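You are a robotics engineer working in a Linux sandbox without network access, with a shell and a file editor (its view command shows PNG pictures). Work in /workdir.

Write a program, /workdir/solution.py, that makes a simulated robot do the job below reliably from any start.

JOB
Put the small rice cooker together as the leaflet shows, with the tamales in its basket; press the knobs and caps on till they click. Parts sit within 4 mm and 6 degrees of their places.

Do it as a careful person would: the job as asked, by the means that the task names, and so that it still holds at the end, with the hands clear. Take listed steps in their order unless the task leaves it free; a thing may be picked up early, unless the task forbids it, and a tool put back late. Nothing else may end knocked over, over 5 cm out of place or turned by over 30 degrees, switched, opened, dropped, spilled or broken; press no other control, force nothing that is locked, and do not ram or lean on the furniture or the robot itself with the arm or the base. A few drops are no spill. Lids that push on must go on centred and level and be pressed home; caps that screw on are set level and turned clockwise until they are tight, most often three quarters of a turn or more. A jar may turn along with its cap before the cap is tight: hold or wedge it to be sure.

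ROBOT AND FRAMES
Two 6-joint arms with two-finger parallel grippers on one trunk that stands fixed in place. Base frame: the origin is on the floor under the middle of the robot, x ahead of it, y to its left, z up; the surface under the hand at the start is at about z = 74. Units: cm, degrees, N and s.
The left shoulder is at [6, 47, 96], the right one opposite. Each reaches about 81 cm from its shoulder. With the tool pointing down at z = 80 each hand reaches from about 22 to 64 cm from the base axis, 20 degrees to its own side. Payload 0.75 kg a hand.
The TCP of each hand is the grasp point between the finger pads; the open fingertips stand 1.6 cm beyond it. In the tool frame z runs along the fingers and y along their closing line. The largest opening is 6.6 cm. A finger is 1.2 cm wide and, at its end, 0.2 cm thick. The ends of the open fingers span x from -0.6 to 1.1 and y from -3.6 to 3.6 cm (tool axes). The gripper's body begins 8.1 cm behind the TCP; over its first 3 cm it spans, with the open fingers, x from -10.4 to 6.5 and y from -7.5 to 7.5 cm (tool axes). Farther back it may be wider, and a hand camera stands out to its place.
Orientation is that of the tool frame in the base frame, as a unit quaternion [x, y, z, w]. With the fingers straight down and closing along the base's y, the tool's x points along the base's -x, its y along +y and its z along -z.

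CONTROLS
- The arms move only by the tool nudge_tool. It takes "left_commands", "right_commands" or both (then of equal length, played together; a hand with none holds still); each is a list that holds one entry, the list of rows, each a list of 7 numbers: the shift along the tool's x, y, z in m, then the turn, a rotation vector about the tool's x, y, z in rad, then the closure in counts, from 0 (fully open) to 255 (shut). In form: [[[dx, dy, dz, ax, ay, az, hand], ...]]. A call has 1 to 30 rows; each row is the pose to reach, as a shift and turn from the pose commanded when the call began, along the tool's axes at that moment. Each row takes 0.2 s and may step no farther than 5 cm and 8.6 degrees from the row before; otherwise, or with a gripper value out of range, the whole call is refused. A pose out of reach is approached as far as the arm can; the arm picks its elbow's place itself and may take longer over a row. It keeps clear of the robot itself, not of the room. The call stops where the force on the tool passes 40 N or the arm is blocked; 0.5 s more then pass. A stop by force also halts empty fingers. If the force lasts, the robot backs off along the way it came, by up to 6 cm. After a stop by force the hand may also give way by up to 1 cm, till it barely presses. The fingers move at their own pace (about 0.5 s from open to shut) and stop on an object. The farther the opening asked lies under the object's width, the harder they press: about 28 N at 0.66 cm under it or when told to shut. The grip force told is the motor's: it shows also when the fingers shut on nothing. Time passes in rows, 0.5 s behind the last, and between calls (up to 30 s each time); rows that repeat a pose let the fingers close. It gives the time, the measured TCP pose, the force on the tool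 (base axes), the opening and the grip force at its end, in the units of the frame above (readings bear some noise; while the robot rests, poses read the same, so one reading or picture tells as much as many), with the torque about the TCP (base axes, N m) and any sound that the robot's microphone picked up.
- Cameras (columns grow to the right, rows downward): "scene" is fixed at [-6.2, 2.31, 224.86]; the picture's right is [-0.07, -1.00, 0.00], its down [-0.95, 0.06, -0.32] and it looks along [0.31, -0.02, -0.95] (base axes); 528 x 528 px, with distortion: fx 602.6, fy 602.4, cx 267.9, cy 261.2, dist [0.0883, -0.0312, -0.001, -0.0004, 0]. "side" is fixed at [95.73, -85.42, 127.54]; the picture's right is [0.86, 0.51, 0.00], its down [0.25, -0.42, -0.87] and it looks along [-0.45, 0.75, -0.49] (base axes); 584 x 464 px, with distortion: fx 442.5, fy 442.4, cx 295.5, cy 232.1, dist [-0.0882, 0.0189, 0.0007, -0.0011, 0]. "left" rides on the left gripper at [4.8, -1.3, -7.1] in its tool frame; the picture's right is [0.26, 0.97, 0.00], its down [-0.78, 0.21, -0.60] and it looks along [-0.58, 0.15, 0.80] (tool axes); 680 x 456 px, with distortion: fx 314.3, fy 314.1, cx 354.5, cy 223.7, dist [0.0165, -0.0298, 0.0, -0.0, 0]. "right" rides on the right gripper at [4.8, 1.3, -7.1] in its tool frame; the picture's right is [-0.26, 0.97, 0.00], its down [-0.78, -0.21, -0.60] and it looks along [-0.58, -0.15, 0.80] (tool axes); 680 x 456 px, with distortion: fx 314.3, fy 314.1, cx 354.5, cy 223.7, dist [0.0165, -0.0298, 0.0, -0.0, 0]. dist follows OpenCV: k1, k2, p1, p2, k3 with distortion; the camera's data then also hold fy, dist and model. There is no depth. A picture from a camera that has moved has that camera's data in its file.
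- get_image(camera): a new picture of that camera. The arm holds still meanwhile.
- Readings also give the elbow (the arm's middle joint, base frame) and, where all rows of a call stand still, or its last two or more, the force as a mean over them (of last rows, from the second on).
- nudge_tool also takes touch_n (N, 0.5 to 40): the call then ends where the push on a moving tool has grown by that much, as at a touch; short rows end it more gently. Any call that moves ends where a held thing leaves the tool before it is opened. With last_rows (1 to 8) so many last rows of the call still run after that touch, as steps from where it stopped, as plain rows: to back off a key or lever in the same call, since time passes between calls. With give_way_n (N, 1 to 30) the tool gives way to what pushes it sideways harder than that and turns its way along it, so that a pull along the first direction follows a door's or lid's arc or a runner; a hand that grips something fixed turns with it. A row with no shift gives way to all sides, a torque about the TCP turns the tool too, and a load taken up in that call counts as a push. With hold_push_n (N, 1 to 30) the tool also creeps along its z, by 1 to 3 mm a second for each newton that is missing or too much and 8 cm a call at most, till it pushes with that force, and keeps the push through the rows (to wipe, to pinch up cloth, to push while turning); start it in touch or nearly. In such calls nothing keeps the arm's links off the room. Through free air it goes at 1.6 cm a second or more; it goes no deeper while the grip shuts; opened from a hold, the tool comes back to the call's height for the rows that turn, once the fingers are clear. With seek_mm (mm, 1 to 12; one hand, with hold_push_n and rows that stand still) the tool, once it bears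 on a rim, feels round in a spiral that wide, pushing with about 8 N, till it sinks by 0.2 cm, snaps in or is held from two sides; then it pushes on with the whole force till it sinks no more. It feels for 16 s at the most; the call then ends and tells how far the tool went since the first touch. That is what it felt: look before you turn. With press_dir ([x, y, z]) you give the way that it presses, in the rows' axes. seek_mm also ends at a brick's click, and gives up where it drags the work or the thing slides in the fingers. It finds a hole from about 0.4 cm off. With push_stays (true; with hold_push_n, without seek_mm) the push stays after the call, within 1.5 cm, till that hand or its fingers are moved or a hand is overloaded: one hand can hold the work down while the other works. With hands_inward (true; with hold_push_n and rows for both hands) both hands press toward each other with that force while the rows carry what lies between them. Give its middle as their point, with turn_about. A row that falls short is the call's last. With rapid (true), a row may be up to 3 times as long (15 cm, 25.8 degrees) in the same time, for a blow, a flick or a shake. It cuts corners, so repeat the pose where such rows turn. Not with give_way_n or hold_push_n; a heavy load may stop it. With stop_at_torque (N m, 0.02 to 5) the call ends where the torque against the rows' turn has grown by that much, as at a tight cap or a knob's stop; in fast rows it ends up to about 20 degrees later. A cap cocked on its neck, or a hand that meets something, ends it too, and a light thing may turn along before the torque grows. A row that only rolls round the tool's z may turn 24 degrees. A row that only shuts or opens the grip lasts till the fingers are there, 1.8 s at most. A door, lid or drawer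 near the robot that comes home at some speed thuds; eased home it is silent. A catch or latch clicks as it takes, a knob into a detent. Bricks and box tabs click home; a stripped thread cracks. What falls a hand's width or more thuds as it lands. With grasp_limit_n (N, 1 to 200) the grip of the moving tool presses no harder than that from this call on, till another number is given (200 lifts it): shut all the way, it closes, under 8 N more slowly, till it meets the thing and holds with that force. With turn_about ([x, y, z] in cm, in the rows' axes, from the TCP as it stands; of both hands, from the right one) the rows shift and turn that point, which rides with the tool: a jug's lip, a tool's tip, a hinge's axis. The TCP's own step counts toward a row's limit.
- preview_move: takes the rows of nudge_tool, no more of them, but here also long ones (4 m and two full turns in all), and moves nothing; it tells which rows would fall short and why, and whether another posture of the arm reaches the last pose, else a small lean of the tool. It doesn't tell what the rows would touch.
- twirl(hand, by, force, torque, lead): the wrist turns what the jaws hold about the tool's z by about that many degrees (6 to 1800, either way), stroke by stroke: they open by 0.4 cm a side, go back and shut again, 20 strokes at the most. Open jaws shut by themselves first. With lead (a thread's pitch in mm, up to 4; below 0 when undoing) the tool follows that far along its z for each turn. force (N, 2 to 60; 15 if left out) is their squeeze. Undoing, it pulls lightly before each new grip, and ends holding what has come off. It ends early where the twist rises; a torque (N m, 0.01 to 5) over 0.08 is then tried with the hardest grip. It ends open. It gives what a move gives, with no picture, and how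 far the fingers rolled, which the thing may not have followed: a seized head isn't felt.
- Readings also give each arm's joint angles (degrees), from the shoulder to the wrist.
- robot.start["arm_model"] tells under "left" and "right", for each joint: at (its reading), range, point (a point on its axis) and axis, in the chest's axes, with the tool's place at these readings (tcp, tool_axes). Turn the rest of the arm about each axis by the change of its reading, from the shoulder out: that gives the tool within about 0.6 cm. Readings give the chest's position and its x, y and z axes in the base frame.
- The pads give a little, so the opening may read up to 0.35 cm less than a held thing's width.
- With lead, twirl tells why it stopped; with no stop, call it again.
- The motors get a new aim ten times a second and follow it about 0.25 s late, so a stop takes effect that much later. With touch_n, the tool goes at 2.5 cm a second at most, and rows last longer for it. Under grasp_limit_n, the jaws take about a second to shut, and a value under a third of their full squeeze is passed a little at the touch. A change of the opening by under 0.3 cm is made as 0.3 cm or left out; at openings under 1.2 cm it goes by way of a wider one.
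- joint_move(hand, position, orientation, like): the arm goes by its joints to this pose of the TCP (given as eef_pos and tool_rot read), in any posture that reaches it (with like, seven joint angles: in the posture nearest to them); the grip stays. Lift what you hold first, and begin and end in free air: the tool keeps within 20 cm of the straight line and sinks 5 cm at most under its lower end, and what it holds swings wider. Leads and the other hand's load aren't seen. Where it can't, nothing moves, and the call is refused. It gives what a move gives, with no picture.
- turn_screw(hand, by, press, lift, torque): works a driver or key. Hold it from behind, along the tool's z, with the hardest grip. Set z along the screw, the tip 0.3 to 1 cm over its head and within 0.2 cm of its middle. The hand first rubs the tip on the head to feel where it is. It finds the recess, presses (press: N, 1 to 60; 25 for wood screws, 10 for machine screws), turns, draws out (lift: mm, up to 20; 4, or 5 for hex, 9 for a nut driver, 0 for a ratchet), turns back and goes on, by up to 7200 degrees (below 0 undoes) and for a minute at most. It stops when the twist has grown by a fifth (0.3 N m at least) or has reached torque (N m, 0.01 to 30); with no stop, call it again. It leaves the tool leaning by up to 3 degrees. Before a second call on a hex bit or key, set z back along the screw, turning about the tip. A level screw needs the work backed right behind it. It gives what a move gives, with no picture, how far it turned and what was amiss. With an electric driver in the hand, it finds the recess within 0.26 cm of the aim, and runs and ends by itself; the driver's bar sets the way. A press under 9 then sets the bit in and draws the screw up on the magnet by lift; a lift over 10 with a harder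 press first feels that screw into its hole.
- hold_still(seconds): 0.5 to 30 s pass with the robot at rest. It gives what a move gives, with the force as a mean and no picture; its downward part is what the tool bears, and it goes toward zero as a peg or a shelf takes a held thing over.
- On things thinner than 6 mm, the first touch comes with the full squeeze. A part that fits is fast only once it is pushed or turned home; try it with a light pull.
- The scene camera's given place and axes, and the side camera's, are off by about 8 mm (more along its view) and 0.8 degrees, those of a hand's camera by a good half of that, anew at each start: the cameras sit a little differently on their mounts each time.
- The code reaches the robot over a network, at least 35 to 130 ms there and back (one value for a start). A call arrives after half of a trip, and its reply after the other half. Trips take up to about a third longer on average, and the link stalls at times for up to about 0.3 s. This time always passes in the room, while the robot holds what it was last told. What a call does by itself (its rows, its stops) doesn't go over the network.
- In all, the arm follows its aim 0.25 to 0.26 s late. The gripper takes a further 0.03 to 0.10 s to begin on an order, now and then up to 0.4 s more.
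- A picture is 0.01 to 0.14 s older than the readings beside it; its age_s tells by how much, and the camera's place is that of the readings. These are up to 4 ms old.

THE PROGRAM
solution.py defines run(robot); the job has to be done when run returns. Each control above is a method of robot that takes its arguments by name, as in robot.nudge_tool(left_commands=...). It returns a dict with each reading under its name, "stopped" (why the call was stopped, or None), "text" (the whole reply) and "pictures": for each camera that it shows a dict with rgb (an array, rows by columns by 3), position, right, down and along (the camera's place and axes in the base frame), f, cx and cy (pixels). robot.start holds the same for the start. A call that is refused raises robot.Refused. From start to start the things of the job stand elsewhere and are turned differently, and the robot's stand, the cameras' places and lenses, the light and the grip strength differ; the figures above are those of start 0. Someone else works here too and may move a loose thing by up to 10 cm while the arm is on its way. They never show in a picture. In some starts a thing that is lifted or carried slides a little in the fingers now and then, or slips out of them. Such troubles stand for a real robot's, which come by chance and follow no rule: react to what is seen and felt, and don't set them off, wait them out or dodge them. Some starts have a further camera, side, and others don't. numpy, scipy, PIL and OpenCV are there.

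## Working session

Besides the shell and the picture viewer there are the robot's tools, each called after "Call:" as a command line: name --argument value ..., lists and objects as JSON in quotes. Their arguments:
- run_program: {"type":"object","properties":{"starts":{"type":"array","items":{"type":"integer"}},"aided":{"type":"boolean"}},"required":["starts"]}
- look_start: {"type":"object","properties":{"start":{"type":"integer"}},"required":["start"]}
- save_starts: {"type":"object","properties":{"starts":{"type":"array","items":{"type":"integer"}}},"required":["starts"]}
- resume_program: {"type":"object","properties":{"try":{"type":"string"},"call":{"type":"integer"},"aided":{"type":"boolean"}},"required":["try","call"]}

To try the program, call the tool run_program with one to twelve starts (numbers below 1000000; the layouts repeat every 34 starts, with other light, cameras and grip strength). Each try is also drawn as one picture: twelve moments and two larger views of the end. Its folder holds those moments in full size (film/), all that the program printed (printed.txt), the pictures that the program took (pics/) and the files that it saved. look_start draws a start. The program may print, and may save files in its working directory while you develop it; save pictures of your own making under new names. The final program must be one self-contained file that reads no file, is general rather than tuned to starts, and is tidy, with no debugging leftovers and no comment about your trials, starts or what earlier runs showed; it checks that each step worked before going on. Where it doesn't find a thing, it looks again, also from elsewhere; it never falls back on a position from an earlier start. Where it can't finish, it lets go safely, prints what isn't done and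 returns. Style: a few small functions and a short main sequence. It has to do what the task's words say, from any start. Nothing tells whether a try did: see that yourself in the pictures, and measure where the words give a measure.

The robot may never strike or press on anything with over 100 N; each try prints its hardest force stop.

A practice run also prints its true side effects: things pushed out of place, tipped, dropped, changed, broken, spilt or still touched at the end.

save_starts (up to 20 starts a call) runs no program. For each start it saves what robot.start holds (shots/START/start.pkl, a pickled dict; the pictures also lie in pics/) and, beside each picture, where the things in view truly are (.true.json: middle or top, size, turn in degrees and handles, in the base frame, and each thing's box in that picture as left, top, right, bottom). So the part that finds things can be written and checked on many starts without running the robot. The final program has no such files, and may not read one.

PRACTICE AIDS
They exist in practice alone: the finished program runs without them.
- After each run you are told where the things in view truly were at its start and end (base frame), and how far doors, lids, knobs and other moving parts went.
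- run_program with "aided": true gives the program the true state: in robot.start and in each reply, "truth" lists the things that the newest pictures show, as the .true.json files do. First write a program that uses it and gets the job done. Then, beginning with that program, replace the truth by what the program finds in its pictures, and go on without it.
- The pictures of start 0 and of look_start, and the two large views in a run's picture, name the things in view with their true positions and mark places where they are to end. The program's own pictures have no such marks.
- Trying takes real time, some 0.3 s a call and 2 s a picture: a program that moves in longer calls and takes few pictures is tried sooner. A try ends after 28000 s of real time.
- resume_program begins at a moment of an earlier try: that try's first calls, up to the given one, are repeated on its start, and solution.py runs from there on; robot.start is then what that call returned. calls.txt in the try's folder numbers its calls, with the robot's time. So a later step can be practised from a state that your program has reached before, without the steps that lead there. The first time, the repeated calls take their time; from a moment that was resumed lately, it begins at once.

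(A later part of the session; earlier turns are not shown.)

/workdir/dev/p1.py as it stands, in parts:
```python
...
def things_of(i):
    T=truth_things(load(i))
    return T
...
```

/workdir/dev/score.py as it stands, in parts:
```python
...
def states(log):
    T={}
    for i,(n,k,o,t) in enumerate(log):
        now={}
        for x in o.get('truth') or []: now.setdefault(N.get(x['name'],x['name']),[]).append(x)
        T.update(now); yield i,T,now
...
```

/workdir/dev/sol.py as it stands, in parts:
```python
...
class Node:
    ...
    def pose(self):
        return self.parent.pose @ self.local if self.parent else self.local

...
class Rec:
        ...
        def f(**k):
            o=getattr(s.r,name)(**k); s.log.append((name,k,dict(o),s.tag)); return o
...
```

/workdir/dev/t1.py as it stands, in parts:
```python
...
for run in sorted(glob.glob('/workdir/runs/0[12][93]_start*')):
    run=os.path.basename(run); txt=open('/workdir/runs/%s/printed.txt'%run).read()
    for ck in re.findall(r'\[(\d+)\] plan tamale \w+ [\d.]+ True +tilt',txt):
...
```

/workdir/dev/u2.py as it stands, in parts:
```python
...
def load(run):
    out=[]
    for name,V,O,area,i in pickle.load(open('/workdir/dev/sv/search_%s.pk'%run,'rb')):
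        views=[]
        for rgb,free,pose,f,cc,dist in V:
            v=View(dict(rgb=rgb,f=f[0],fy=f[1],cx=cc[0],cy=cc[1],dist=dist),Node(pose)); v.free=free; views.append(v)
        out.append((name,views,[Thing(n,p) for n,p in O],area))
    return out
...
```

View /workdir/runs/033_start266/film.png

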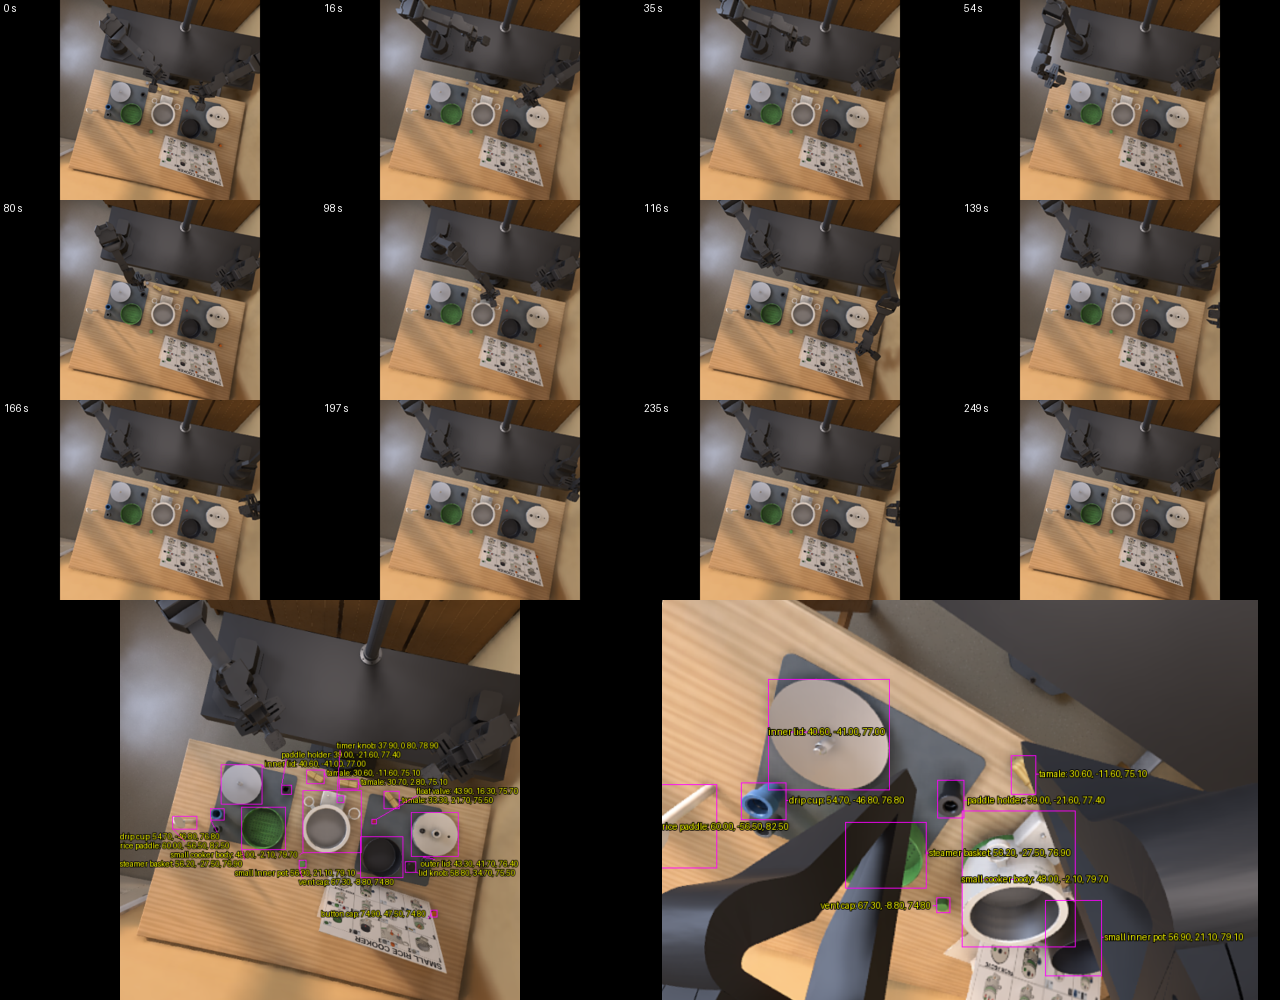

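```bash
cd /workdir && ls runs/033_start266/ | head -30; ls runs/033_start266/pics | sed -n 25,45p; grep -n -i "leaflet" src/*.py | cut -c1-220; cat src/b_shapes.py
```

```text
calls.txt
ck_104.pkl
ck_110.pkl
ck_120.pkl
ck_126.pkl
ck_136.pkl
ck_142.pkl
ck_148.pkl
ck_37.pkl
ck_61.pkl
ck_74.pkl
ck_80.pkl
ck_86.pkl
ck_92.pkl
ck_98.pkl
d041_pick.jpg
d043_pick.jpg
d046_held.jpg
d049_held.jpg
d049_over.jpg
d051_held.jpg
d051_over.jpg
d061_placed.jpg
d066_pick.jpg
film
film.png
log.pkl
pics
printed.txt
solution.py
030_right.json
030_right.png
032_right.json
032_right.png
034_right.json
034_right.png
037_right.json
037_right.png
039_right.json
039_right.png
042_right.json
042_right.png
044_right.json
044_right.png
050_scene.json
050_scene.png
051_right.json
051_right.png
053_right.json
053_right.png
057_right.json
src/b_shapes.py:150:def leaflet_shape():
src/b_shapes.py:187:    "tamale": tamale_shape(), "paddle": paddle_shape(), "leaflet": leaflet_shape(),
src/f_find.py:24:    "leaflet": Kind(WHITE, 21, 21, 30, 360),
src/f_find.py:30:FIXTURES = ("leaflet", "paddle socket", "valve socket")
src/f_find.py:42:    if name == "leaflet":
src/f_find.py:106:        self.stance, self.anchor, self.large = stance, Node(place), name in BIG or name == "leaflet"
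src/f_find.py:150:        for yaw in [0] if oblong(self.stance) or self.thing.name == "leaflet" else self.stance.yaws:
src/f_find.py:197:    if name == "leaflet":
src/h_cell.py:140:        self.discover("leaflet", [overhead], FAIR, 5, area=((64, -36), (86, 50)))
src/h_cell.py:167:            if name == "tamale" or name != "leaflet" and not self.named(name):
src/h_cell.py:212:                if thing.name != "leaflet" and max(view.support(thing, self.things, 4)[0] for view in views) > SURE]
# ---------------------------------------------------------------- shapes

class Shape:
    """A union of tubes and boxes, with samples along the edges that a camera can see."""

    def __init__(self):
        self.tubes, self.boxes, self.edges = [], [], np.zeros((0, 12))

    def edge(self, points, tangents, normals, rounding, swing=45, crease=0.5):
        """Edge samples: the surface normal swings by +-swing about `normals`, round `points`."""
        columns = np.broadcast_arrays(points, tangents, normals, [rounding, np.radians(swing), crease])
        self.edges = np.vstack([self.edges, np.hstack(columns)])
        return self

    def line(self, a, b, count, normal, rounding=0.0, swing=0, crease=1):
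        return self.edge(np.linspace(a, b, count + 2)[1:-1], unit(np.subtract(b, a)), normal, rounding, swing, crease)

    def rim(self, radius, z, out, up, rounding=0.08, at=(0, 0), crease=0.5):
        radial = turn(EZ, np.arange(0, 360, 12 if radius < 3 else 4)) @ EX
        points = radial * (radius - out * rounding) + [*at, z - up * rounding]
        return self.edge(points, np.cross(EZ, radial), unit(out * radial + up * EZ), rounding,
                         45 if out and up else 90, crease)

    def tube(self, radius, z0, z1, bore=0, at=(0, 0), rounding=0.08, rims=True):
        self.tubes.append((*at, z0, z1, radius, bore, 0.06 + 0.3 * rounding))
        self.line((*at, z0), (*at, z1), int(np.clip(3 * (z1 - z0), 1, 14)), EX, radius, 180, 0)
        if rims:
            self.rim(radius, z0, 1, -1, rounding, at).rim(radius, z1, 1, 1, rounding, at)
        if rims and bore:
            self.rim(bore, z1, -1, 1, rounding, at)
        return self

    def box(self, centre, half, rounding):
        self.boxes.append((*centre, *half, rounding))
        core = np.array(half) - rounding
        for i, along in enumerate(np.eye(3)):
            u, v = np.roll(along, 1), np.roll(along, 2)
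            for side in (u + v, u - v, v - u, -u - v):
                self.line(centre + (side - along) * core, centre + (side + along) * core, min(int(4 * half[i]) + 1, 14),
                          unit(side), rounding, 45, 0.3 * (rounding < 0.5))
        return self

    def outline(self, eye):
        """Points, tangents, outward normals and weights of the edges that face the eye."""
        p, t, m = self.edges[:, :3], self.edges[:, 3:6], self.edges[:, 6:9]
        rounding, swing, crease = self.edges[:, 9:].T
        sight = eye - p
        sight -= np.sum(sight * t, 1)[:, None] * t
        sine = np.minimum(rounding / (np.linalg.norm(sight, axis=1) + 1e-6), 1)[:, None]
        sight = unit(sight)
        aside = np.sqrt(1 - sine ** 2) * np.cross(t, sight)
        normals = np.array([sine * sight + aside, sine * sight - aside, m])
        weight = 1.0 * (np.sum(normals * m, 2) >= np.cos(swing))
        weight[2] = crease * (np.sum(sight * m, 1) > np.sin(swing))
        k, i = np.nonzero(weight)
        return p[i] + rounding[i, None] * normals[k, i], t[i], normals[k, i], weight[k, i]

    def hides(self, points, eye):
        """Which of the points this shape hides from the eye."""
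        ray = eye - points
        ray[np.abs(ray) < 1e-9] = 1e-9
        hidden = np.zeros(len(points), bool)
        for x, y, z0, z1, radius, bore, slack in self.tubes:
            span = np.sort((np.array([[z0 + slack], [z1 - slack]]) - points[:, 2]) / ray[:, 2], 0).clip(0, 1)
            start, way = points[:, :2] - (x, y), ray[:, :2]
            nearest = np.clip(-np.sum(start * way, 1) / np.sum(way * way, 1), *span)
            r = np.linalg.norm(start + np.array([nearest, *span])[..., None] * way, axis=2)
            hidden |= (span[1] > span[0]) & (r[0] < radius - slack) & (r[1:].max(0) > bore + slack * (bore > 0))
        for box in np.array(self.boxes):
            half = box[3:6] - 0.06 - 0.45 * box[6]
            span = np.sort([(box[:3] - half - points) / ray, (box[:3] + half - points) / ray], 0)
            hidden |= span[0].max(1).clip(0) < span[1].min(1).clip(None, 1)
        return hidden

    def hulls(self):
        """The corner points of each convex piece."""
        ring, corners = turn(EZ, np.arange(0, 360, 20)) @ EX, np.array(list(itertools.product((-1, 1), repeat=3)))
        return ([np.vstack([ring * radius + [x, y, z] for z in (z0, z1)]) for x, y, z0, z1, radius, *_ in self.tubes]
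                + [box[:3] + corners * box[3:6] for box in np.array(self.boxes)])

    def corners(self):
        return np.vstack(self.hulls())

    def skin(self):
        """Centres and radii of small balls along the edges."""
        edges = self.edges[self.edges[:, 9] < 1][::2]
        return edges[:, :3], edges[:, 9]

    def distance(self, points):
        """Signed distance of the points from the shape; narrow bores count as filled."""
        best = np.full(len(points), np.inf)
        cores = [(np.abs(points - box[:3]) - box[3:6] + box[6], box[6]) for box in np.array(self.boxes)]
        for x, y, z0, z1, radius, bore, _ in self.tubes:
            r = np.hypot(points[:, 0] - x, points[:, 1] - y)
            across = np.maximum(r - radius, bore - r) if bore > 3 else r - radius
            cores.append((np.c_[across, np.maximum(z0 - points[:, 2], points[:, 2] - z1)], 0))
        for gap, rounding in cores:
            best = np.minimum(best, np.linalg.norm(gap.clip(0), axis=1) + gap.max(1).clip(None, 0) - rounding)
        return best


def body_shape():
    """Origin under the axis; x to the right as seen from the console, y to the back."""
    shape = Shape().tube(9.2, 1.7, 11.5, 7.85, rims=False).tube(8.87, 0, 3.3, rims=False)
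    shape.rim(9.19, 11.53, 1, 1, 0.02, crease=0.2).rim(7.86, 11.5, -1, 1, 0.05, crease=0).rim(7.85, 11.35, 1, 1, 0.01)
    shape.rim(9.2, 1.7, 1, -1, 0.3).rim(8.87, 0, 1, -1, 0.05).box((0, -10.5, 2.02), (5.0, 4.5, 2.02), 0.6)
    for x in (-2.6, 2.6):
        shape.tube(0.4, 4.0, 4.9, at=(x, -12.9), rounding=0.05)
    return shape.tube(2.37, 7.25, 8.4, 1.87, (-9.3, -8.4), 0.06).tube(2.06, 7.25, 8.4, 1.57, (9.3, -8.4), 0.06)


def pot_shape():
    shape = Shape().tube(7.55, 0, 9.4, 7.3, rims=False).rim(7.5, 0.05, 1, -1, 0.3).rim(7.44, 9.44, 0, 1, 0.1)
    shape.tubes.append((0, 0, 0, 0.3, 7.5, 0, 0.08))
    return shape


def basket_shape():
    shape = Shape().tube(8.38, 0.82, 5.0, 8.12, rims=False).tube(8.2, 0.6, 1.2, rims=False)
    for y, half in ((2.12, 4.95), (-2.12, 4.95), (6.36, 3.5), (-6.36, 3.5)):
        shape.box((0, y, 1.435), (half, 0.18, 0.235), 0.02)
    return shape.rim(8.38, 0.83, 1, -1).rim(8.245, 5.0, 0, 1, 0.125).rim(8.1, 1.22, -1, 1, 0.01)


def outer_lid_shape():
    shape = Shape().tube(8.94, 0.03, 2.4, rounding=0.15).tube(1.7, 2.4, 4.0, 0.9)
    return shape.tube(1.0, 2.4, 3.6, 0.57, (5.5, 0)).rim(0.5, 2.4, -1, 1, 0.02, (-5.5, 0), 1)


def tamale_shape():
    shape = Shape().box((0, 0, 1.14), (4.0, 1.39, 1.14), 0.74)
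    for corner in np.array(list(itertools.product((-1, 1), repeat=3))):
        tangents = turn(unit(corner), np.arange(0, 180, 15)) @ unit(np.cross(corner, EZ))
        shape.edge(corner * [3.26, 0.65, 0.4] + 1.14 * EZ, tangents, unit(corner), 0.74, 40, 0)
    return shape


def paddle_shape():
    shape = Shape().tube(0.9, 0, 10.2)
    shape.boxes += [(0, 0, 13.3, 2.4, 0.3, 1.9, 0.2), (0, 0, 13.3, 1.3, 0.3, 3.55, 0.2)]
    radial = turn(EY, np.arange(-150, 151, 7.5)) @ EZ
    outward = unit(radial / [2.6, 1, 3.7])
    for face in (EY, -EY):
        shape.edge(radial * [2.55, 0, 3.65] + 13.3 * EZ + 0.25 * face, np.cross(EY, outward), unit(outward + face), 0.05)
    return shape


def leaflet_shape():
    """The sheet, with the room that its stand takes behind it."""
    shape, corners = Shape(), np.array([(0, -21.1, 0), (0, 21.1, 0), (0, 21.1, 30), (0, -21.1, 30)])
    shape.boxes.append((7, 0, 15, 7, 22.3, 15, 0.2))
    for a, b in zip(corners, np.roll(corners, 1, 0)):
        shape.line(a, b, 30, unit(a + b - 30 * EZ), 0.01, 90, 0)
    return shape


def finger_edges(opening):
    """The sharp edges of both fingers in the tool frame."""
    shape, tip, heel = Shape(), (0.88, 0, 1.64), (-0.12, 0, 1.64)
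    for side in (1, -1):
        for a, b, count in ((tip, heel, 6), (heel, (-2.12, 0.55, -4), 20), ((0.88, 0.2, 1.64), (1.72, 1.97, -2.5), 20)):
            a, b = (np.add(p, opening / 2 * EY) * [1, side, 1] for p in (a, b))
            shape.line(a, b, count, unit([4.8, 0, -7.1] - a))
    return shape


def finger_hulls(opening):
    """Corner points of the convex pieces of both fingers in the tool frame."""
    blade = [(x, y, 1.64) for x in (-0.12, 0.88) for y in (0, 0.2)]
    blade += [(1.95, 0.5, -3.6), (1.9, 2.35, -3.3), (-2.55, 0.65, -5.2), (-2.55, 2.5, -5.2)]
    knuckle = [(x, y, z) for y in (0.55, 2.5) for x, z in ((1.9, -3.4), (2.4, -4.2), (2.45, -5), (1.9, -5.6), (-2.5, -5.2))]
    return [np.add(piece, opening / 2 * EY) * [1, side, 1] for side in (1, -1) for piece in (blade, knuckle)]


SHAPES = {
    "body": body_shape(), "pot": pot_shape(), "basket": basket_shape(), "outer lid": outer_lid_shape(),
    "inner lid": Shape().tube(8.42, 0.77, 0.98, rounding=0.05).tube(0.8, 1.0, 4.2).tube(0.53, 4.2, 5.2),
    "drip cup": Shape().tube(2.29, 3.18, 4.8, 1.65).tube(1.68, 0, 3.18),
    "paddle holder": Shape().tube(1.99, 4.45, 6.1, 1.13).tube(1.42, 0, 4.45),
    "float valve": Shape().tube(0.79, 1.22, 2.7).tube(0.4, 0, 1.22, rounding=0.04),
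    "lid knob": Shape().tube(1.9, 0, 1.79).rim(1.05, 2.2, 1, 1, 0.02),
    "vent cap": Shape().tube(1.45, 0, 1.7, rounding=0.12),
    "timer knob": Shape().tube(1.35, 0, 1.8, rounding=0.12),
    "button cap": Shape().tube(1.05, 0, 1.6, rounding=0.12),
    "tamale": tamale_shape(), "paddle": paddle_shape(), "leaflet": leaflet_shape(),
    "paddle socket": Shape().tube(1.5, 0, 3.45, 0.92), "valve socket": Shape().tube(1.02, 0, 1.0, 0.45),
}
```

```bash
cd /workdir && ls runs/033_start266/pics | grep png | sed -n 22,50p | tr '\n' ' '; sed -n 1,60p src/f_find.py; sed -n 185,225p src/f_find.py; cat dev/mont.py
```

```text
053_right.png 057_right.png 061_right.png 063_right.png 075_right.png 080_scene.png 081_left.png 088_left.png 091_left.png 095_left.png 098_left.png 102_left.png 105_left.png 109_left.png 112_left.png 116_left.png 119_left.png 123_left.png 126_left.png 130_left.png 133_left.png 137_left.png 139_left.png 142_left.png 144_left.png 148_left.png 151_left.png 155_left.png 157_left.png # ---------------------------------------------------------------- finding things

# mean and deviation of lightness, redness and blueness (see View.likeness)
WHITE = (0.40, -0.17, 0.23), (0.22, 0.10, 0.10)
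GREY = (0.17, -0.16, 0.26), (0.20, 0.09, 0.10)
BLACK = (-1.15, -0.13, 0.28), (0.40, 0.15, 0.20)
GREEN = (-0.45, -0.60, -0.32), (0.45, 0.18, 0.18)
BLUE = (-0.20, -0.50, 0.62), (0.45, 0.17, 0.20)
RED = (-0.60, 0.85, 0.00), (0.45, 0.35, 0.25)
ORANGE = (-0.30, 0.45, -0.55), (0.40, 0.20, 0.25)
MAIZE = (0.08, -0.02, -0.17), (0.32, 0.07, 0.08)
BARE = (-0.10, 0.00, -0.05), (0.60, 0.12, 0.15)

# Half length and half width from above, height, and the least turn after which it looks the same (0: round).
Kind = namedtuple("Kind", "colour length width height period")
KINDS = {
    "body": Kind(WHITE, 9.2, 9.2, 11.5, 360), "basket": Kind(GREEN, 8.3, 8.3, 5.0, 180),
    "pot": Kind(BLACK, 7.5, 7.5, 9.4, 0), "outer lid": Kind(WHITE, 8.9, 8.9, 2.4, 360),
    "inner lid": Kind(GREY, 8.4, 8.4, 1.0, 0), "drip cup": Kind(BLUE, 2.3, 2.3, 4.8, 0),
    "vent cap": Kind(GREEN, 1.45, 1.45, 1.7, 0), "button cap": Kind(ORANGE, 1.05, 1.05, 1.6, 0),
    "float valve": Kind(RED, 0.8, 0.8, 2.7, 0), "paddle holder": Kind(BLACK, 2.0, 2.0, 6.1, 0),
    "lid knob": Kind(BLACK, 1.9, 1.9, 2.2, 0), "paddle": Kind(GREY, 0.9, 0.9, 17.0, 180),
    "timer knob": Kind(GREY, 1.35, 1.35, 1.8, 0), "tamale": Kind(MAIZE, 3.9, 1.3, 2.2, 180),
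    "leaflet": Kind(WHITE, 21, 21, 30, 360),
    "paddle socket": Kind(BLACK, 0.9, 0.9, 3.45, 0), "valve socket": Kind(BLACK, 0.5, 0.5, 1.0, 0),
}
BIG = ("body", "basket", "pot", "outer lid", "inner lid")
WATCHED = (*BIG, "tamale", "paddle")
TOP_HEAVY = ("paddle", "float valve")
FIXTURES = ("leaflet", "paddle socket", "valve socket")
WHOLE_TABLE = (22, -68), (84, 68)
MAT = (16.5, 15.5)  # half length and half width
SURE, FAIR, FAINT = 0.4, 0.3, 0.22  # shares of an outline that lie on edges

# A way to rest on the table: the pose over the middle of its footprint, that footprint at some heights,
# the turns that have to be tried, and how likely it is.
Stance = namedtuple("Stance", "pose length width heights yaws odds")


def stances(name):
    kind = KINDS[name]
    if name == "leaflet":
        return [Stance(frame(rotation=turn(EY, 28.6)), 0, 0, [10], np.arange(-15, 16, 5), 1.0)]
    heights = np.arange(kind.height - 0.2, 1.5, -3.5) if name.startswith("paddle") else [kind.height - 0.2]
    yaws = np.arange(0, kind.period + 1e-3, 4 if name in BIG else 12)
    standing = Stance(np.eye(4), kind.length, kind.width, heights, yaws, 1.0)
    on_side = frame((-kind.height / 2, 0, kind.width), turn(EY, 90) @ turn(EZ, 90))
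    lying = Stance(on_side, kind.height / 2, kind.width, [1.5 * kind.width], np.arange(0, 360, 15), 0.9)
    return [standing] if name in (*BIG, *FIXTURES, "tamale") else [standing, lying]


def oblong(stance):
    return stance.length > stance.width + 1


def colour_maps(views, masks, colour, grid, heights):
    """For each place of the grid: how much the views see the colour at these heights, and how much they see."""
    sums = 0.0
    for view, mask in zip(views, masks):
        layers = np.float32(np.dstack([mask * view.likeness(colour), mask]))


def looseness(name):
    """How far a thing may tilt (degrees) where it lies on the edge of a mat, and how far it may be turned."""
    return np.array([1, 1, 0]) * min(6, 9 / KINDS[name].length) + [0, 0, 10]


def find(name, views, others, area=WHOLE_TABLE, fallen=False, level=0.0):
    """The best guess for a thing that is none of the others, and its score. Goes by colour; failing that, by edges alone."""
    hulls = [apply(other.pose, hull) for other in others for hull in other.shape.hulls() if not level]
    masks, best, score = [view.without(hulls, 2) for view in views], None, 0.0
    trials = [(stance, coloured_places(name, stance, views, masks, area, level), 0.52) for stance in stances(name)]
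    if name == "leaflet":
        trials = [(trials[0][0], all_places(area, 7, trials[0][0].yaws), 0.52)]
    elif name not in (*WATCHED, *FIXTURES):
        trials.append((trials[0][0], all_places(area, 4, [0]), SURE))
    for stance, places, enough in trials:
        if score < enough:
            guesses = sorted((Guess(name, stance, place, views, others) for place in places), key=lambda guess: -guess.score)
            for guess in guesses[:max(4, len(guesses) // 40)]:
                for fit in (guess.refine, guess.lean)[:1 + fallen]:
                    if guess.views and score < 0.52 and (result := fit()) > score:
                        best, score = Thing(name, guess.thing.pose), result
    return best, score


def on_mats(mats, points):
    """Which of the points are over one of the mats."""
    return np.any([np.all(np.abs(apply(inv(mat), points)[..., :2]) < MAT, -1) for mat in mats], 0)


def find_mats(views, things):
    """The poses of the two mats: on either side, the oblong in which the least bare wood shows."""
    masks = [view.without([apply(t.pose, hull) for t in things for hull in t.shape.hulls()], 2) for view in views]
    grid, yaws = table_grid(1), range(-12, 13, 2)
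    wood, seen = np.moveaxis(colour_maps(views, masks, BARE, grid, [0]), 2, 0)
    oblongs = [on_mats([upright((0, 0, 0), yaw)], table_grid(1, (-22, -22), (23, 23))) for yaw in yaws]
    scores = np.array([cv2.filter2D((0.35 * seen - wood) / (seen + 0.005), -1, np.float32(oblong), borderType=cv2.BORDER_CONSTANT)
                       for oblong in oblongs])
    bests = [np.unravel_index(np.argmax(scores * (side * grid[..., 1] > 15)), scores.shape) for side in (1, -1)]
    return [upright(grid[row, column], yaws[i]) for i, row, column in bests]
import sys,cv2,numpy as np
def mont(files,out,cols=2,rot=False,scale=1):
    ims=[]
    for f in files:
        im=cv2.imread(f) if isinstance(f,str) else f
        if rot: im=im[::-1,::-1].copy()
        if scale!=1: im=cv2.resize(im,None,fx=scale,fy=scale,interpolation=cv2.INTER_CUBIC if scale>1 else cv2.INTER_AREA)
        if isinstance(f,str): cv2.putText(im,f.split('/')[-1],(5,15),0,.5,(0,255,255),1)
        ims.append(im)
    H=max(i.shape[0] for i in ims); W=max(i.shape[1] for i in ims)
    ims=[np.pad(i,((0,H-i.shape[0]),(0,W-i.shape[1]),(0,0))) for i in ims]
    while len(ims)%cols: ims.append(ims[0]*0)
    cv2.imwrite(out,np.vstack([np.hstack(ims[i:i+cols]) for i in range(0,len(ims),cols)]))
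if __name__=='__main__':
    mont(sys.argv[4:],'/workdir/v/a.png',int(sys.argv[1]),bool(int(sys.argv[2])),float(sys.argv[3]))
```

View /workdir/start0/pics/000_side.png

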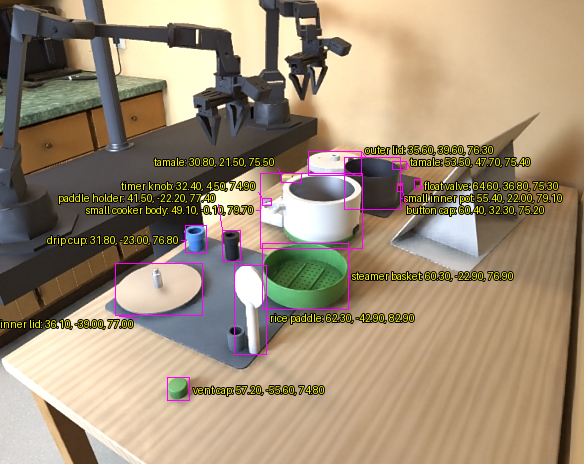

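```bash
cd /workdir && p=runs/033_start266/pics; python dev/mont.py 2 0 1 $p/081_left.png $p/088_left.png $p/091_left.png $p/095_left.png
```

```text
(no output)
```

View /workdir/v/a.png

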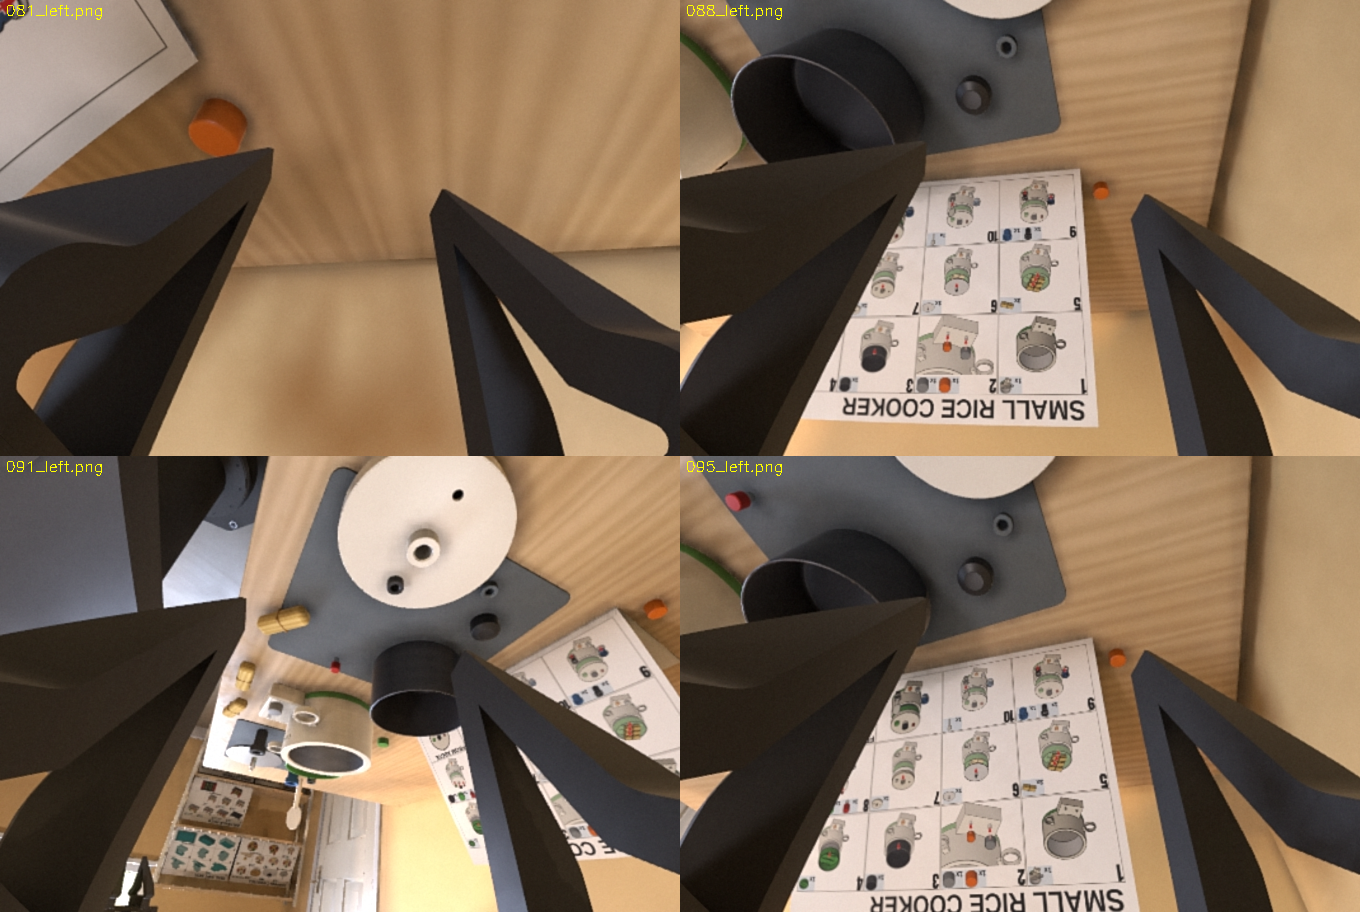

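```bash
cd /workdir && grep -h "search vent\|plan vent" runs/027_start222/printed.txt | head -4; grep -h "vent" runs/013_start18/printed.txt | head -8 | cut -c1-160; cat > dev/x1.py <<'E'
"""how the mover moves things, from aided logs"""
from off import *
import glob,re,os
for d in sorted(glob.glob('/workdir/runs/0[1-3]*_start*')):
    if int(os.path.basename(d)[:3]) in (28,29,31) or not os.path.exists(d+'/printed.txt'): continue
    t=open(d+'/printed.txt').read()
    m=re.findall(r'\[(\d+)\] TROUBLE (the [a-z ]+ is not where it was|something has been moved)',t)
    if m:
        n=m[0][0]; rest=t[t.index('[%s] TROUBLE'%n):]
        s=re.findall(r'search ([a-z ]+) \d+ (0\.[4-9]\d*) (\[[^\]]*\])',rest)
        print(os.path.basename(d),m[0],s[:1])
E
cd dev && python x1.py; ls ../runs | wc -l
```

```text
[327] plan vent cap right 0.95 True  tilt 50.0 lean 0.0 -0.0 -0.5 roll 0.0
[340] search vent cap 2 0.54
[346] search vent cap 2 0.59
[352] search vent cap 2 0.2
[37] find vent cap 0.7
[286] plan vent cap right 0.91 True tilt 50.0 lean 0.0 -0.0
[290] pick vent cap 0.08  | err [-6.83 -3.56  0.04] T0
[290] TROUBLE the vent cap is not where it was
[297] search vent cap 2 0.6
[297] TROUBLE no arm can take the vent cap to its place
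[299] TROUBLE no arm can take the vent cap to its place
[301] TROUBLE no arm can take the vent cap to its place
012_start18 ('112', 'the basket is not where it was') []
012_start8 ('211', 'the inner lid is not where it was') []
013_start18 ('290', 'the vent cap is not where it was') []
013_start19 ('223', 'the tamale is not where it was') []
014_start53 ('40', 'the timer knob is not where it was') []
014_start55 ('285', 'the body is not where it was') []
015_start14 ('392', 'the body is not where it was') []
015_start20 ('425', 'the body is not where it was') []
015_start25 ('199', 'the tamale is not where it was') []
015_start4 ('57', 'the body is not where it was') []
015_start6 ('430', 'the body is not where it was') []
016_start2 ('40', 'the body is not where it was') []
016_start28 ('385', 'the paddle holder is not where it was') []
017_start10 ('40', 'the body is not where it was') []
017_start17 ('102', 'the body is not where it was') []
017_start38 ('486', 'the drip cup is not where it was') []
018_start16 ('119', 'the pot is not where it was') []
018_start3 ('40', 'the timer knob is not where it was') []
019_start18 ('429', 'the vent cap is not where it was') []
019_start25 ('243', 'something has been moved') []
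019_start26 ('41', 'the timer knob is not where it was') []
019_start27 ('129', 'the basket is not where it was') []
019_start6 ('155', 'something has been moved') []
023_start100 ('66', 'the button cap is not where it was') []
023_start82 ('40', 'something has been moved') []
023_start93 ('130', 'something has been moved') []
023_start94 ('270', 'the tamale is not where it was') []
024_start160 ('42', 'the timer knob is not where it was') []
024_start167 ('40', 'something has been moved') []
026_start204 ('251', 'the tamale is not where it was') []
026_start205 ('66', 'the button cap is not where it was') []
026_start207 ('428', 'the inner lid is not where it was') []
026_start208 ('85', 'the body is not where it was') []
026_start210 ('40', 'something has been moved') []
027_start221 ('262', 'the pot is not where it was') []
027_start222 ('332', 'the vent cap is not where it was') []
030_start231 ('40', 'something has been moved') [('outer lid', '0.74', '[45.17 37.94 74.25]')]
030_start236 ('297', 'something has been moved') [('outer lid', '0.76', '[43.99 25.81 74.17]')]
030_start237 ('41', 'the timer knob is not where it was') [('timer knob', '0.63', '[ 32.77 -15.89  74.16]')]
030_start238 ('51', 'the body is not where it was') []
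032_start1026 ('67', 'something has been moved') [('body', '0.68', '[57.03  3.45 73.78]')]
032_start1030 ('448', 'the drip cup is not where it was') [('drip cup', '0.58', '[ 36.48 -21.99  74.15]')]
032_start1033 ('474', 'the paddle holder is not where it was') [('paddle holder', '0.52', '[ 40.55 -21.94  76.12]')]
032_start1037 ('151', 'the button cap is not where it was') [('button cap', '0.65', '[29.64  7.76 74.2 ]')]
033_start244 ('67', 'something has been moved') [('basket', '0.52', '[ 62.45 -21.13  74.29]')]
033_start263 ('95', 'the pot is not where it was') [('pot', '0.71', '[55.8  22.62 74.27]')]
033_start264 ('41', 'the timer knob is not where it was') [('timer knob', '0.64', '[ 36.47 -14.11  74.03]')]
033_start265 ('606', 'the drip cup is not where it was') [('drip cup', '0.66', '[ 42.5  -29.7   74.33]')]
033_start266 ('66', 'the button cap is not where it was') [('button cap', '0.62', '[74.67 47.33 73.88]')]
171
```

```bash
cd /workdir/dev && export OMP_NUM_THREADS=1; cat q2.py; python q2.py 027_start222 320 345 vent 2>&1 | tail -8 | cut -c1-200;  python q2.py 013_start18 283 300 vent 2>&1 | tail -5 | cut -c1-200; python q2.py 019_start18 420 445 vent 2>&1 | tail -6 | cut -c1-200; python - <<'E'
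from p1 import *
for t in things_of(18): print(t.name,t.pose[:3,3].round(1),end='; ')
E
```

```text
import sys,pickle,numpy as np
from score import *
log=pickle.load(open('/workdir/runs/%s/log.pkl'%sys.argv[1],'rb')); a,b=int(sys.argv[2]),int(sys.argv[3]); names=sys.argv[4].split(',')
for i,T,now in states(log):
    if a<=i<=b:
        n,k,o,t=log[i]
        print(i,n[:5],' '.join('%s %s y%d T%d'%(m[:3],np.round(now[m][0]['centre'],2),now[m][0]['yaw'],now[m][0]['tilt']) for m in names if m in now))
338 get_i 
339 nudge 
340 get_i 
341 nudge 
342 nudge 
343 nudge 
344 get_i 
345 nudge 
296 nudge 
297 get_i 
298 nudge 
299 nudge 
300 nudge 
440 get_i 
441 get_i 
442 nudge 
443 get_i 
444 nudge 
445 nudge 
body [50.1  8.  74. ]; pot [55.4 32.  74.4]; basket [ 56.9 -18.5  74.4]; tamale [30.2 22.2 74.2]; tamale [32.2 31.1 74.4]; tamale [43.2 30.2 74.4]; inner lid [ 37.6 -29.7  74.4]; outer lid [40.  45.4 74.4]; float valve [66.4 47.8 74. ]; drip cup [ 33.7 -11.7  74.4]; paddle holder [41.2 -8.8 74.4]; paddle [ 71.9 -40.3  74. ]; lid knob [59.6 55.6 74.3]; vent cap [ 76.3 -33.1  74. ]; timer knob [31.3 14.  74. ]; button cap [28. 42. 74.]; 
```

```bash
cd /workdir/dev && export OMP_NUM_THREADS=1; python q2.py 027_start222 331 345 "vent cap" 2>&1 | tail -8 | cut -c1-200;  python q2.py 013_start18 290 300 "vent cap" 2>&1 | tail -5 | cut -c1-200; python q2.py 019_start18 428 440 "vent cap" 2>&1 | tail -6 | cut -c1-200; cat > x2.py <<'E'
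"""every jump of a loose thing in aided logs"""
import sys,pickle,glob,os,numpy as np
from score import *
for d in sorted(glob.glob('/workdir/runs/0[1-3]*_start*')):
    if int(os.path.basename(d)[:3]) in (28,29,31) or not os.path.exists(d+'/log.pkl'): continue
    try:
        log=pickle.load(open(d+'/log.pkl','rb')); first={}; done=False
        for i,T,now in states(log):
            for n,v in now.items():
                if len(v)==1:
                    c=np.array(v[0]['centre']); f=first.setdefault(n,(c,v[0]['yaw']))
                    if not done and np.linalg.norm(c-f[0])>2 and abs(c[2]-f[0][2])<.5 and n!='small cooker body' and 'mat' not in n:
                        R=lambda p:min(np.hypot(p[0]-6,p[1]-s) for s in (47,-47)).round(1)
                        print(os.path.basename(d),i,n,f[0][:2].round(1),c[:2].round(1),np.linalg.norm(c-f[0]).round(1),'reach',R(f[0]),R(c),'dyaw',round(v[0]['yaw']-f[1]),flush=True); done=True
                    if c[2]>f[0][2]+1: first[n]=(c*0-99,0)
    except Exception as e: pass
E
time python x2.py
```

```text
338 get_i ven [ 81.9 -41.2  74.8] y115 T0
339 nudge ven [ 81.9 -41.2  74.8] y115 T0
340 get_i ven [ 81.9 -41.2  74.8] y115 T0
341 nudge ven [ 81.9 -41.2  74.8] y115 T0
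342 nudge ven [ 81.9 -41.2  74.8] y115 T0
343 nudge ven [ 81.9 -41.2  74.8] y115 T0
344 get_i ven [ 81.9 -41.2  74.8] y115 T0
345 nudge ven [ 81.9 -41.2  74.8] y115 T0
296 nudge ven [ 83.4 -29.5  74.8] y119 T0
297 get_i ven [ 83.4 -29.5  74.8] y119 T0
298 nudge ven [ 83.4 -29.5  74.8] y119 T0
299 nudge ven [ 83.4 -29.5  74.8] y119 T0
300 nudge ven [ 83.4 -29.5  74.8] y119 T0
435 get_i ven [ 70.5 -26.6  74.8] y116 T0
436 nudge ven [ 70.5 -26.6  74.8] y116 T0
437 get_i ven [ 70.5 -26.6  74.8] y116 T0
438 nudge ven [ 70.5 -26.6  74.8] y116 T0
439 nudge ven [ 70.5 -26.6  74.8] y116 T0
440 get_i ven [ 70.5 -26.6  74.8] y116 T0
010_start0 35 body [49.1 -0.1] [49.7 -3.4] 3.4 reach 63.7 61.7 dyaw 36
012_start18 221 inner lid [ 37.6 -29.7] [ 44.3 -27.8] 7.0 reach 36.0 42.8 dyaw 4
012_start8 210 inner lid [ 39.7 -39.3] [ 40.  -30.5] 8.8 reach 34.6 37.8 dyaw 0
013_start18 289 vent cap [ 76.3 -33.1] [ 82.8 -29.8] 7.3 reach 71.7 78.7 dyaw 2
014_start53 39 timer knob [ 31.  -12.4] [ 36.6 -14. ] 5.8 reach 42.7 45.0 dyaw 1
015_start4 56 body [57.4  4.3] [58.7 -2. ] 6.4 reach 66.8 69.3 dyaw 19
016_start2 39 body [37.5  2.2] [41.9  5.4] 5.4 reach 54.8 54.9 dyaw 1
016_start28 384 paddle holder [ 39.  -21.6] [ 39.4 -25.3] 3.7 reach 41.6 39.8 dyaw 4
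017_start10 39 body [49.6  3.2] [55.3  3.8] 5.7 reach 61.8 65.5 dyaw -2
017_start17 46 body [50.4  9.3] [48.4  8.6] 2.1 reach 58.2 57.2 dyaw -30
017_start2 45 body [37.5  2.2] [39.3  3.8] 2.4 reach 54.8 54.5 dyaw -19
017_start38 48 body [57.4  4.3] [55.1  7. ] 3.5 reach 66.8 63.3 dyaw -1
017_start40 49 body [51.2  4.1] [50.1  2. ] 2.4 reach 62.3 63.0 dyaw -54
017_start7 45 body [45.3 -3.4] [43.1 -4.3] 2.4 reach 58.7 56.6 dyaw -22
018_start13 45 body [53.5  1.5] [51.4  4.7] 3.8 reach 65.8 62.1 dyaw 7
018_start16 45 body [53.9  2.5] [51.4  3.4] 2.7 reach 65.4 62.9 dyaw 14
018_start22 45 body [53.6 -0.9] [50.6  0.2] 3.2 reach 66.3 64.6 dyaw 13
018_start3 39 timer knob [36.2 -5.7] [42.6 -7.5] 6.6 reach 51.2 53.8 dyaw 0
018_start51 46 body [50.4  9.3] [48.4  8.5] 2.2 reach 58.2 57.3 dyaw -29
018_start70 46 body [37.5  2.2] [39.3  3.7] 2.3 reach 54.8 54.6 dyaw -19
019_start16 46 body [53.9  2.5] [51.3  3.4] 2.8 reach 65.4 62.9 dyaw 15
019_start18 427 vent cap [ 76.3 -33.1] [ 70.5 -26.6] 8.7 reach 71.7 67.6 dyaw -1
019_start26 39 timer knob [ 30.1 -10.9] [ 30.6 -16.4] 5.5 reach 43.4 39.3 dyaw -2
019_start27 127 basket [ 59.5 -19.2] [ 55.6 -25. ] 7.0 reach 60.3 54.3 dyaw -2
019_start6 51 body [51.2  4.1] [50.  2.] 2.4 reach 62.3 62.9 dyaw -55
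023_start100 64 button cap [52.6 53.3] [56.9 49. ] 6.1 reach 47.0 50.9 dyaw 1
023_start104 46 body [37.5  2.2] [39.3  3.6] 2.3 reach 54.8 54.7 dyaw -20
023_start81 47 body [53.5  1.5] [49.7  3.8] 4.4 reach 65.8 61.4 dyaw -2
023_start82 39 body [47.4 -1.9] [56.4 -2.6] 9.0 reach 61.2 67.2 dyaw 0
023_start93 129 basket [ 55.4 -28.3] [ 54.2 -34.7] 6.5 reach 52.8 49.7 dyaw 2
024_start160 40 timer knob [ 55.5 -14.7] [ 52.2 -17. ] 4.0 reach 59.1 55.1 dyaw 0
024_start167 39 body [48.8 -2.3] [55.  -3.8] 6.4 reach 61.9 65.3 dyaw -4
026_start205 64 button cap [62.3 53.5] [57.3 57.2] 6.2 reach 56.7 52.3 dyaw 13
026_start208 46 body [57.4  4.3] [55.1  7. ] 3.5 reach 66.8 63.3 dyaw -1
026_start210 39 body [51.2  4.1] [45.7 -0.8] 7.4 reach 62.3 60.9 dyaw 1
026_start211 46 body [45.3 -3.4] [43.2 -4.3] 2.3 reach 58.7 56.6 dyaw -22
027_start208 47 body [57.4  4.3] [55.1  6.8] 3.4 reach 66.8 63.5 dyaw -2
027_start214 48 body [49.6  3.2] [46.9  4.2] 2.9 reach 61.8 59.2 dyaw 43
027_start216 51 body [53.7  2.5] [50.9  5. ] 3.8 reach 65.2 61.5 dyaw -8
027_start220 46 body [53.9  2.5] [51.2  3.4] 2.8 reach 65.4 62.8 dyaw 15
027_start221 47 body [50.4  9.3] [48.5  8.3] 2.1 reach 58.2 57.5 dyaw -31
027_start222 330 vent cap [ 76.3 -33.1] [ 80.  -38.4] 6.5 reach 71.7 74.5 dyaw 2
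030_start231 39 outer lid [45.  40.4] [45.3 37.4] 3.0 reach 39.6 40.5 dyaw 0
030_start236 296 outer lid [39.9 34.6] [41.6 31.2] 3.8 reach 36.1 38.9 dyaw 0
030_start237 39 timer knob [ 32.4 -10.2] [ 32.5 -16.7] 6.5 reach 45.3 40.3 dyaw 359
032_start1008 46 body [53.6 -0.9] [49.9 -2.1] 3.9 reach 66.3 62.8 dyaw -2
032_start1022 46 body [37.5  2.2] [39.3  3.6] 2.3 reach 54.8 54.7 dyaw -20
032_start1024 47 body [57.4  4.3] [55.2  7.1] 3.6 reach 66.8 63.3 dyaw -1
032_start1026 48 body [51.2  4.1] [49.2  2.8] 2.4 reach 62.3 61.8 dyaw -50
032_start1027 46 body [45.3 -3.4] [43.3 -4.4] 2.2 reach 58.7 56.6 dyaw -24
032_start1030 48 body [49.6  3.2] [47.1  4.1] 2.7 reach 61.8 59.4 dyaw 43
032_start1033 46 body [53.5  1.5] [51.8  5. ] 3.9 reach 65.8 62.1 dyaw 13
032_start1037 47 body [50.4  9.3] [48.3  8.5] 2.2 reach 58.2 57.2 dyaw -29
032_start240 46 body [37.5  2.2] [39.1  3.6] 2.1 reach 54.8 54.6 dyaw -20
033_start240 46 body [37.5  2.2] [38.9  4.2] 2.4 reach 54.8 54.0 dyaw -21
033_start244 48 body [51.2  4.1] [49.9  2.1] 2.4 reach 62.3 62.8 dyaw -55
033_start245 62 body [45.3 -3.4] [43.2 -2.5] 2.3 reach 58.7 58.0 dyaw -23
033_start255 47 body [50.4  9.3] [48.4  8.6] 2.1 reach 58.2 57.2 dyaw -30
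033_start264 39 timer knob [ 30.1 -10.9] [ 35.4 -14.1] 6.2 reach 43.4 44.1 dyaw 6
033_start265 604 drip cup [ 41.6 -23.4] [ 42.  -29.6] 6.2 reach 42.7 40.0 dyaw 0
033_start266 64 button cap [65.7 48.7] [71.9 47.9] 6.3 reach 59.7 65.9 dyaw -1
real	0m12.587s
user	0m9.079s
sys	0m2.631s
```

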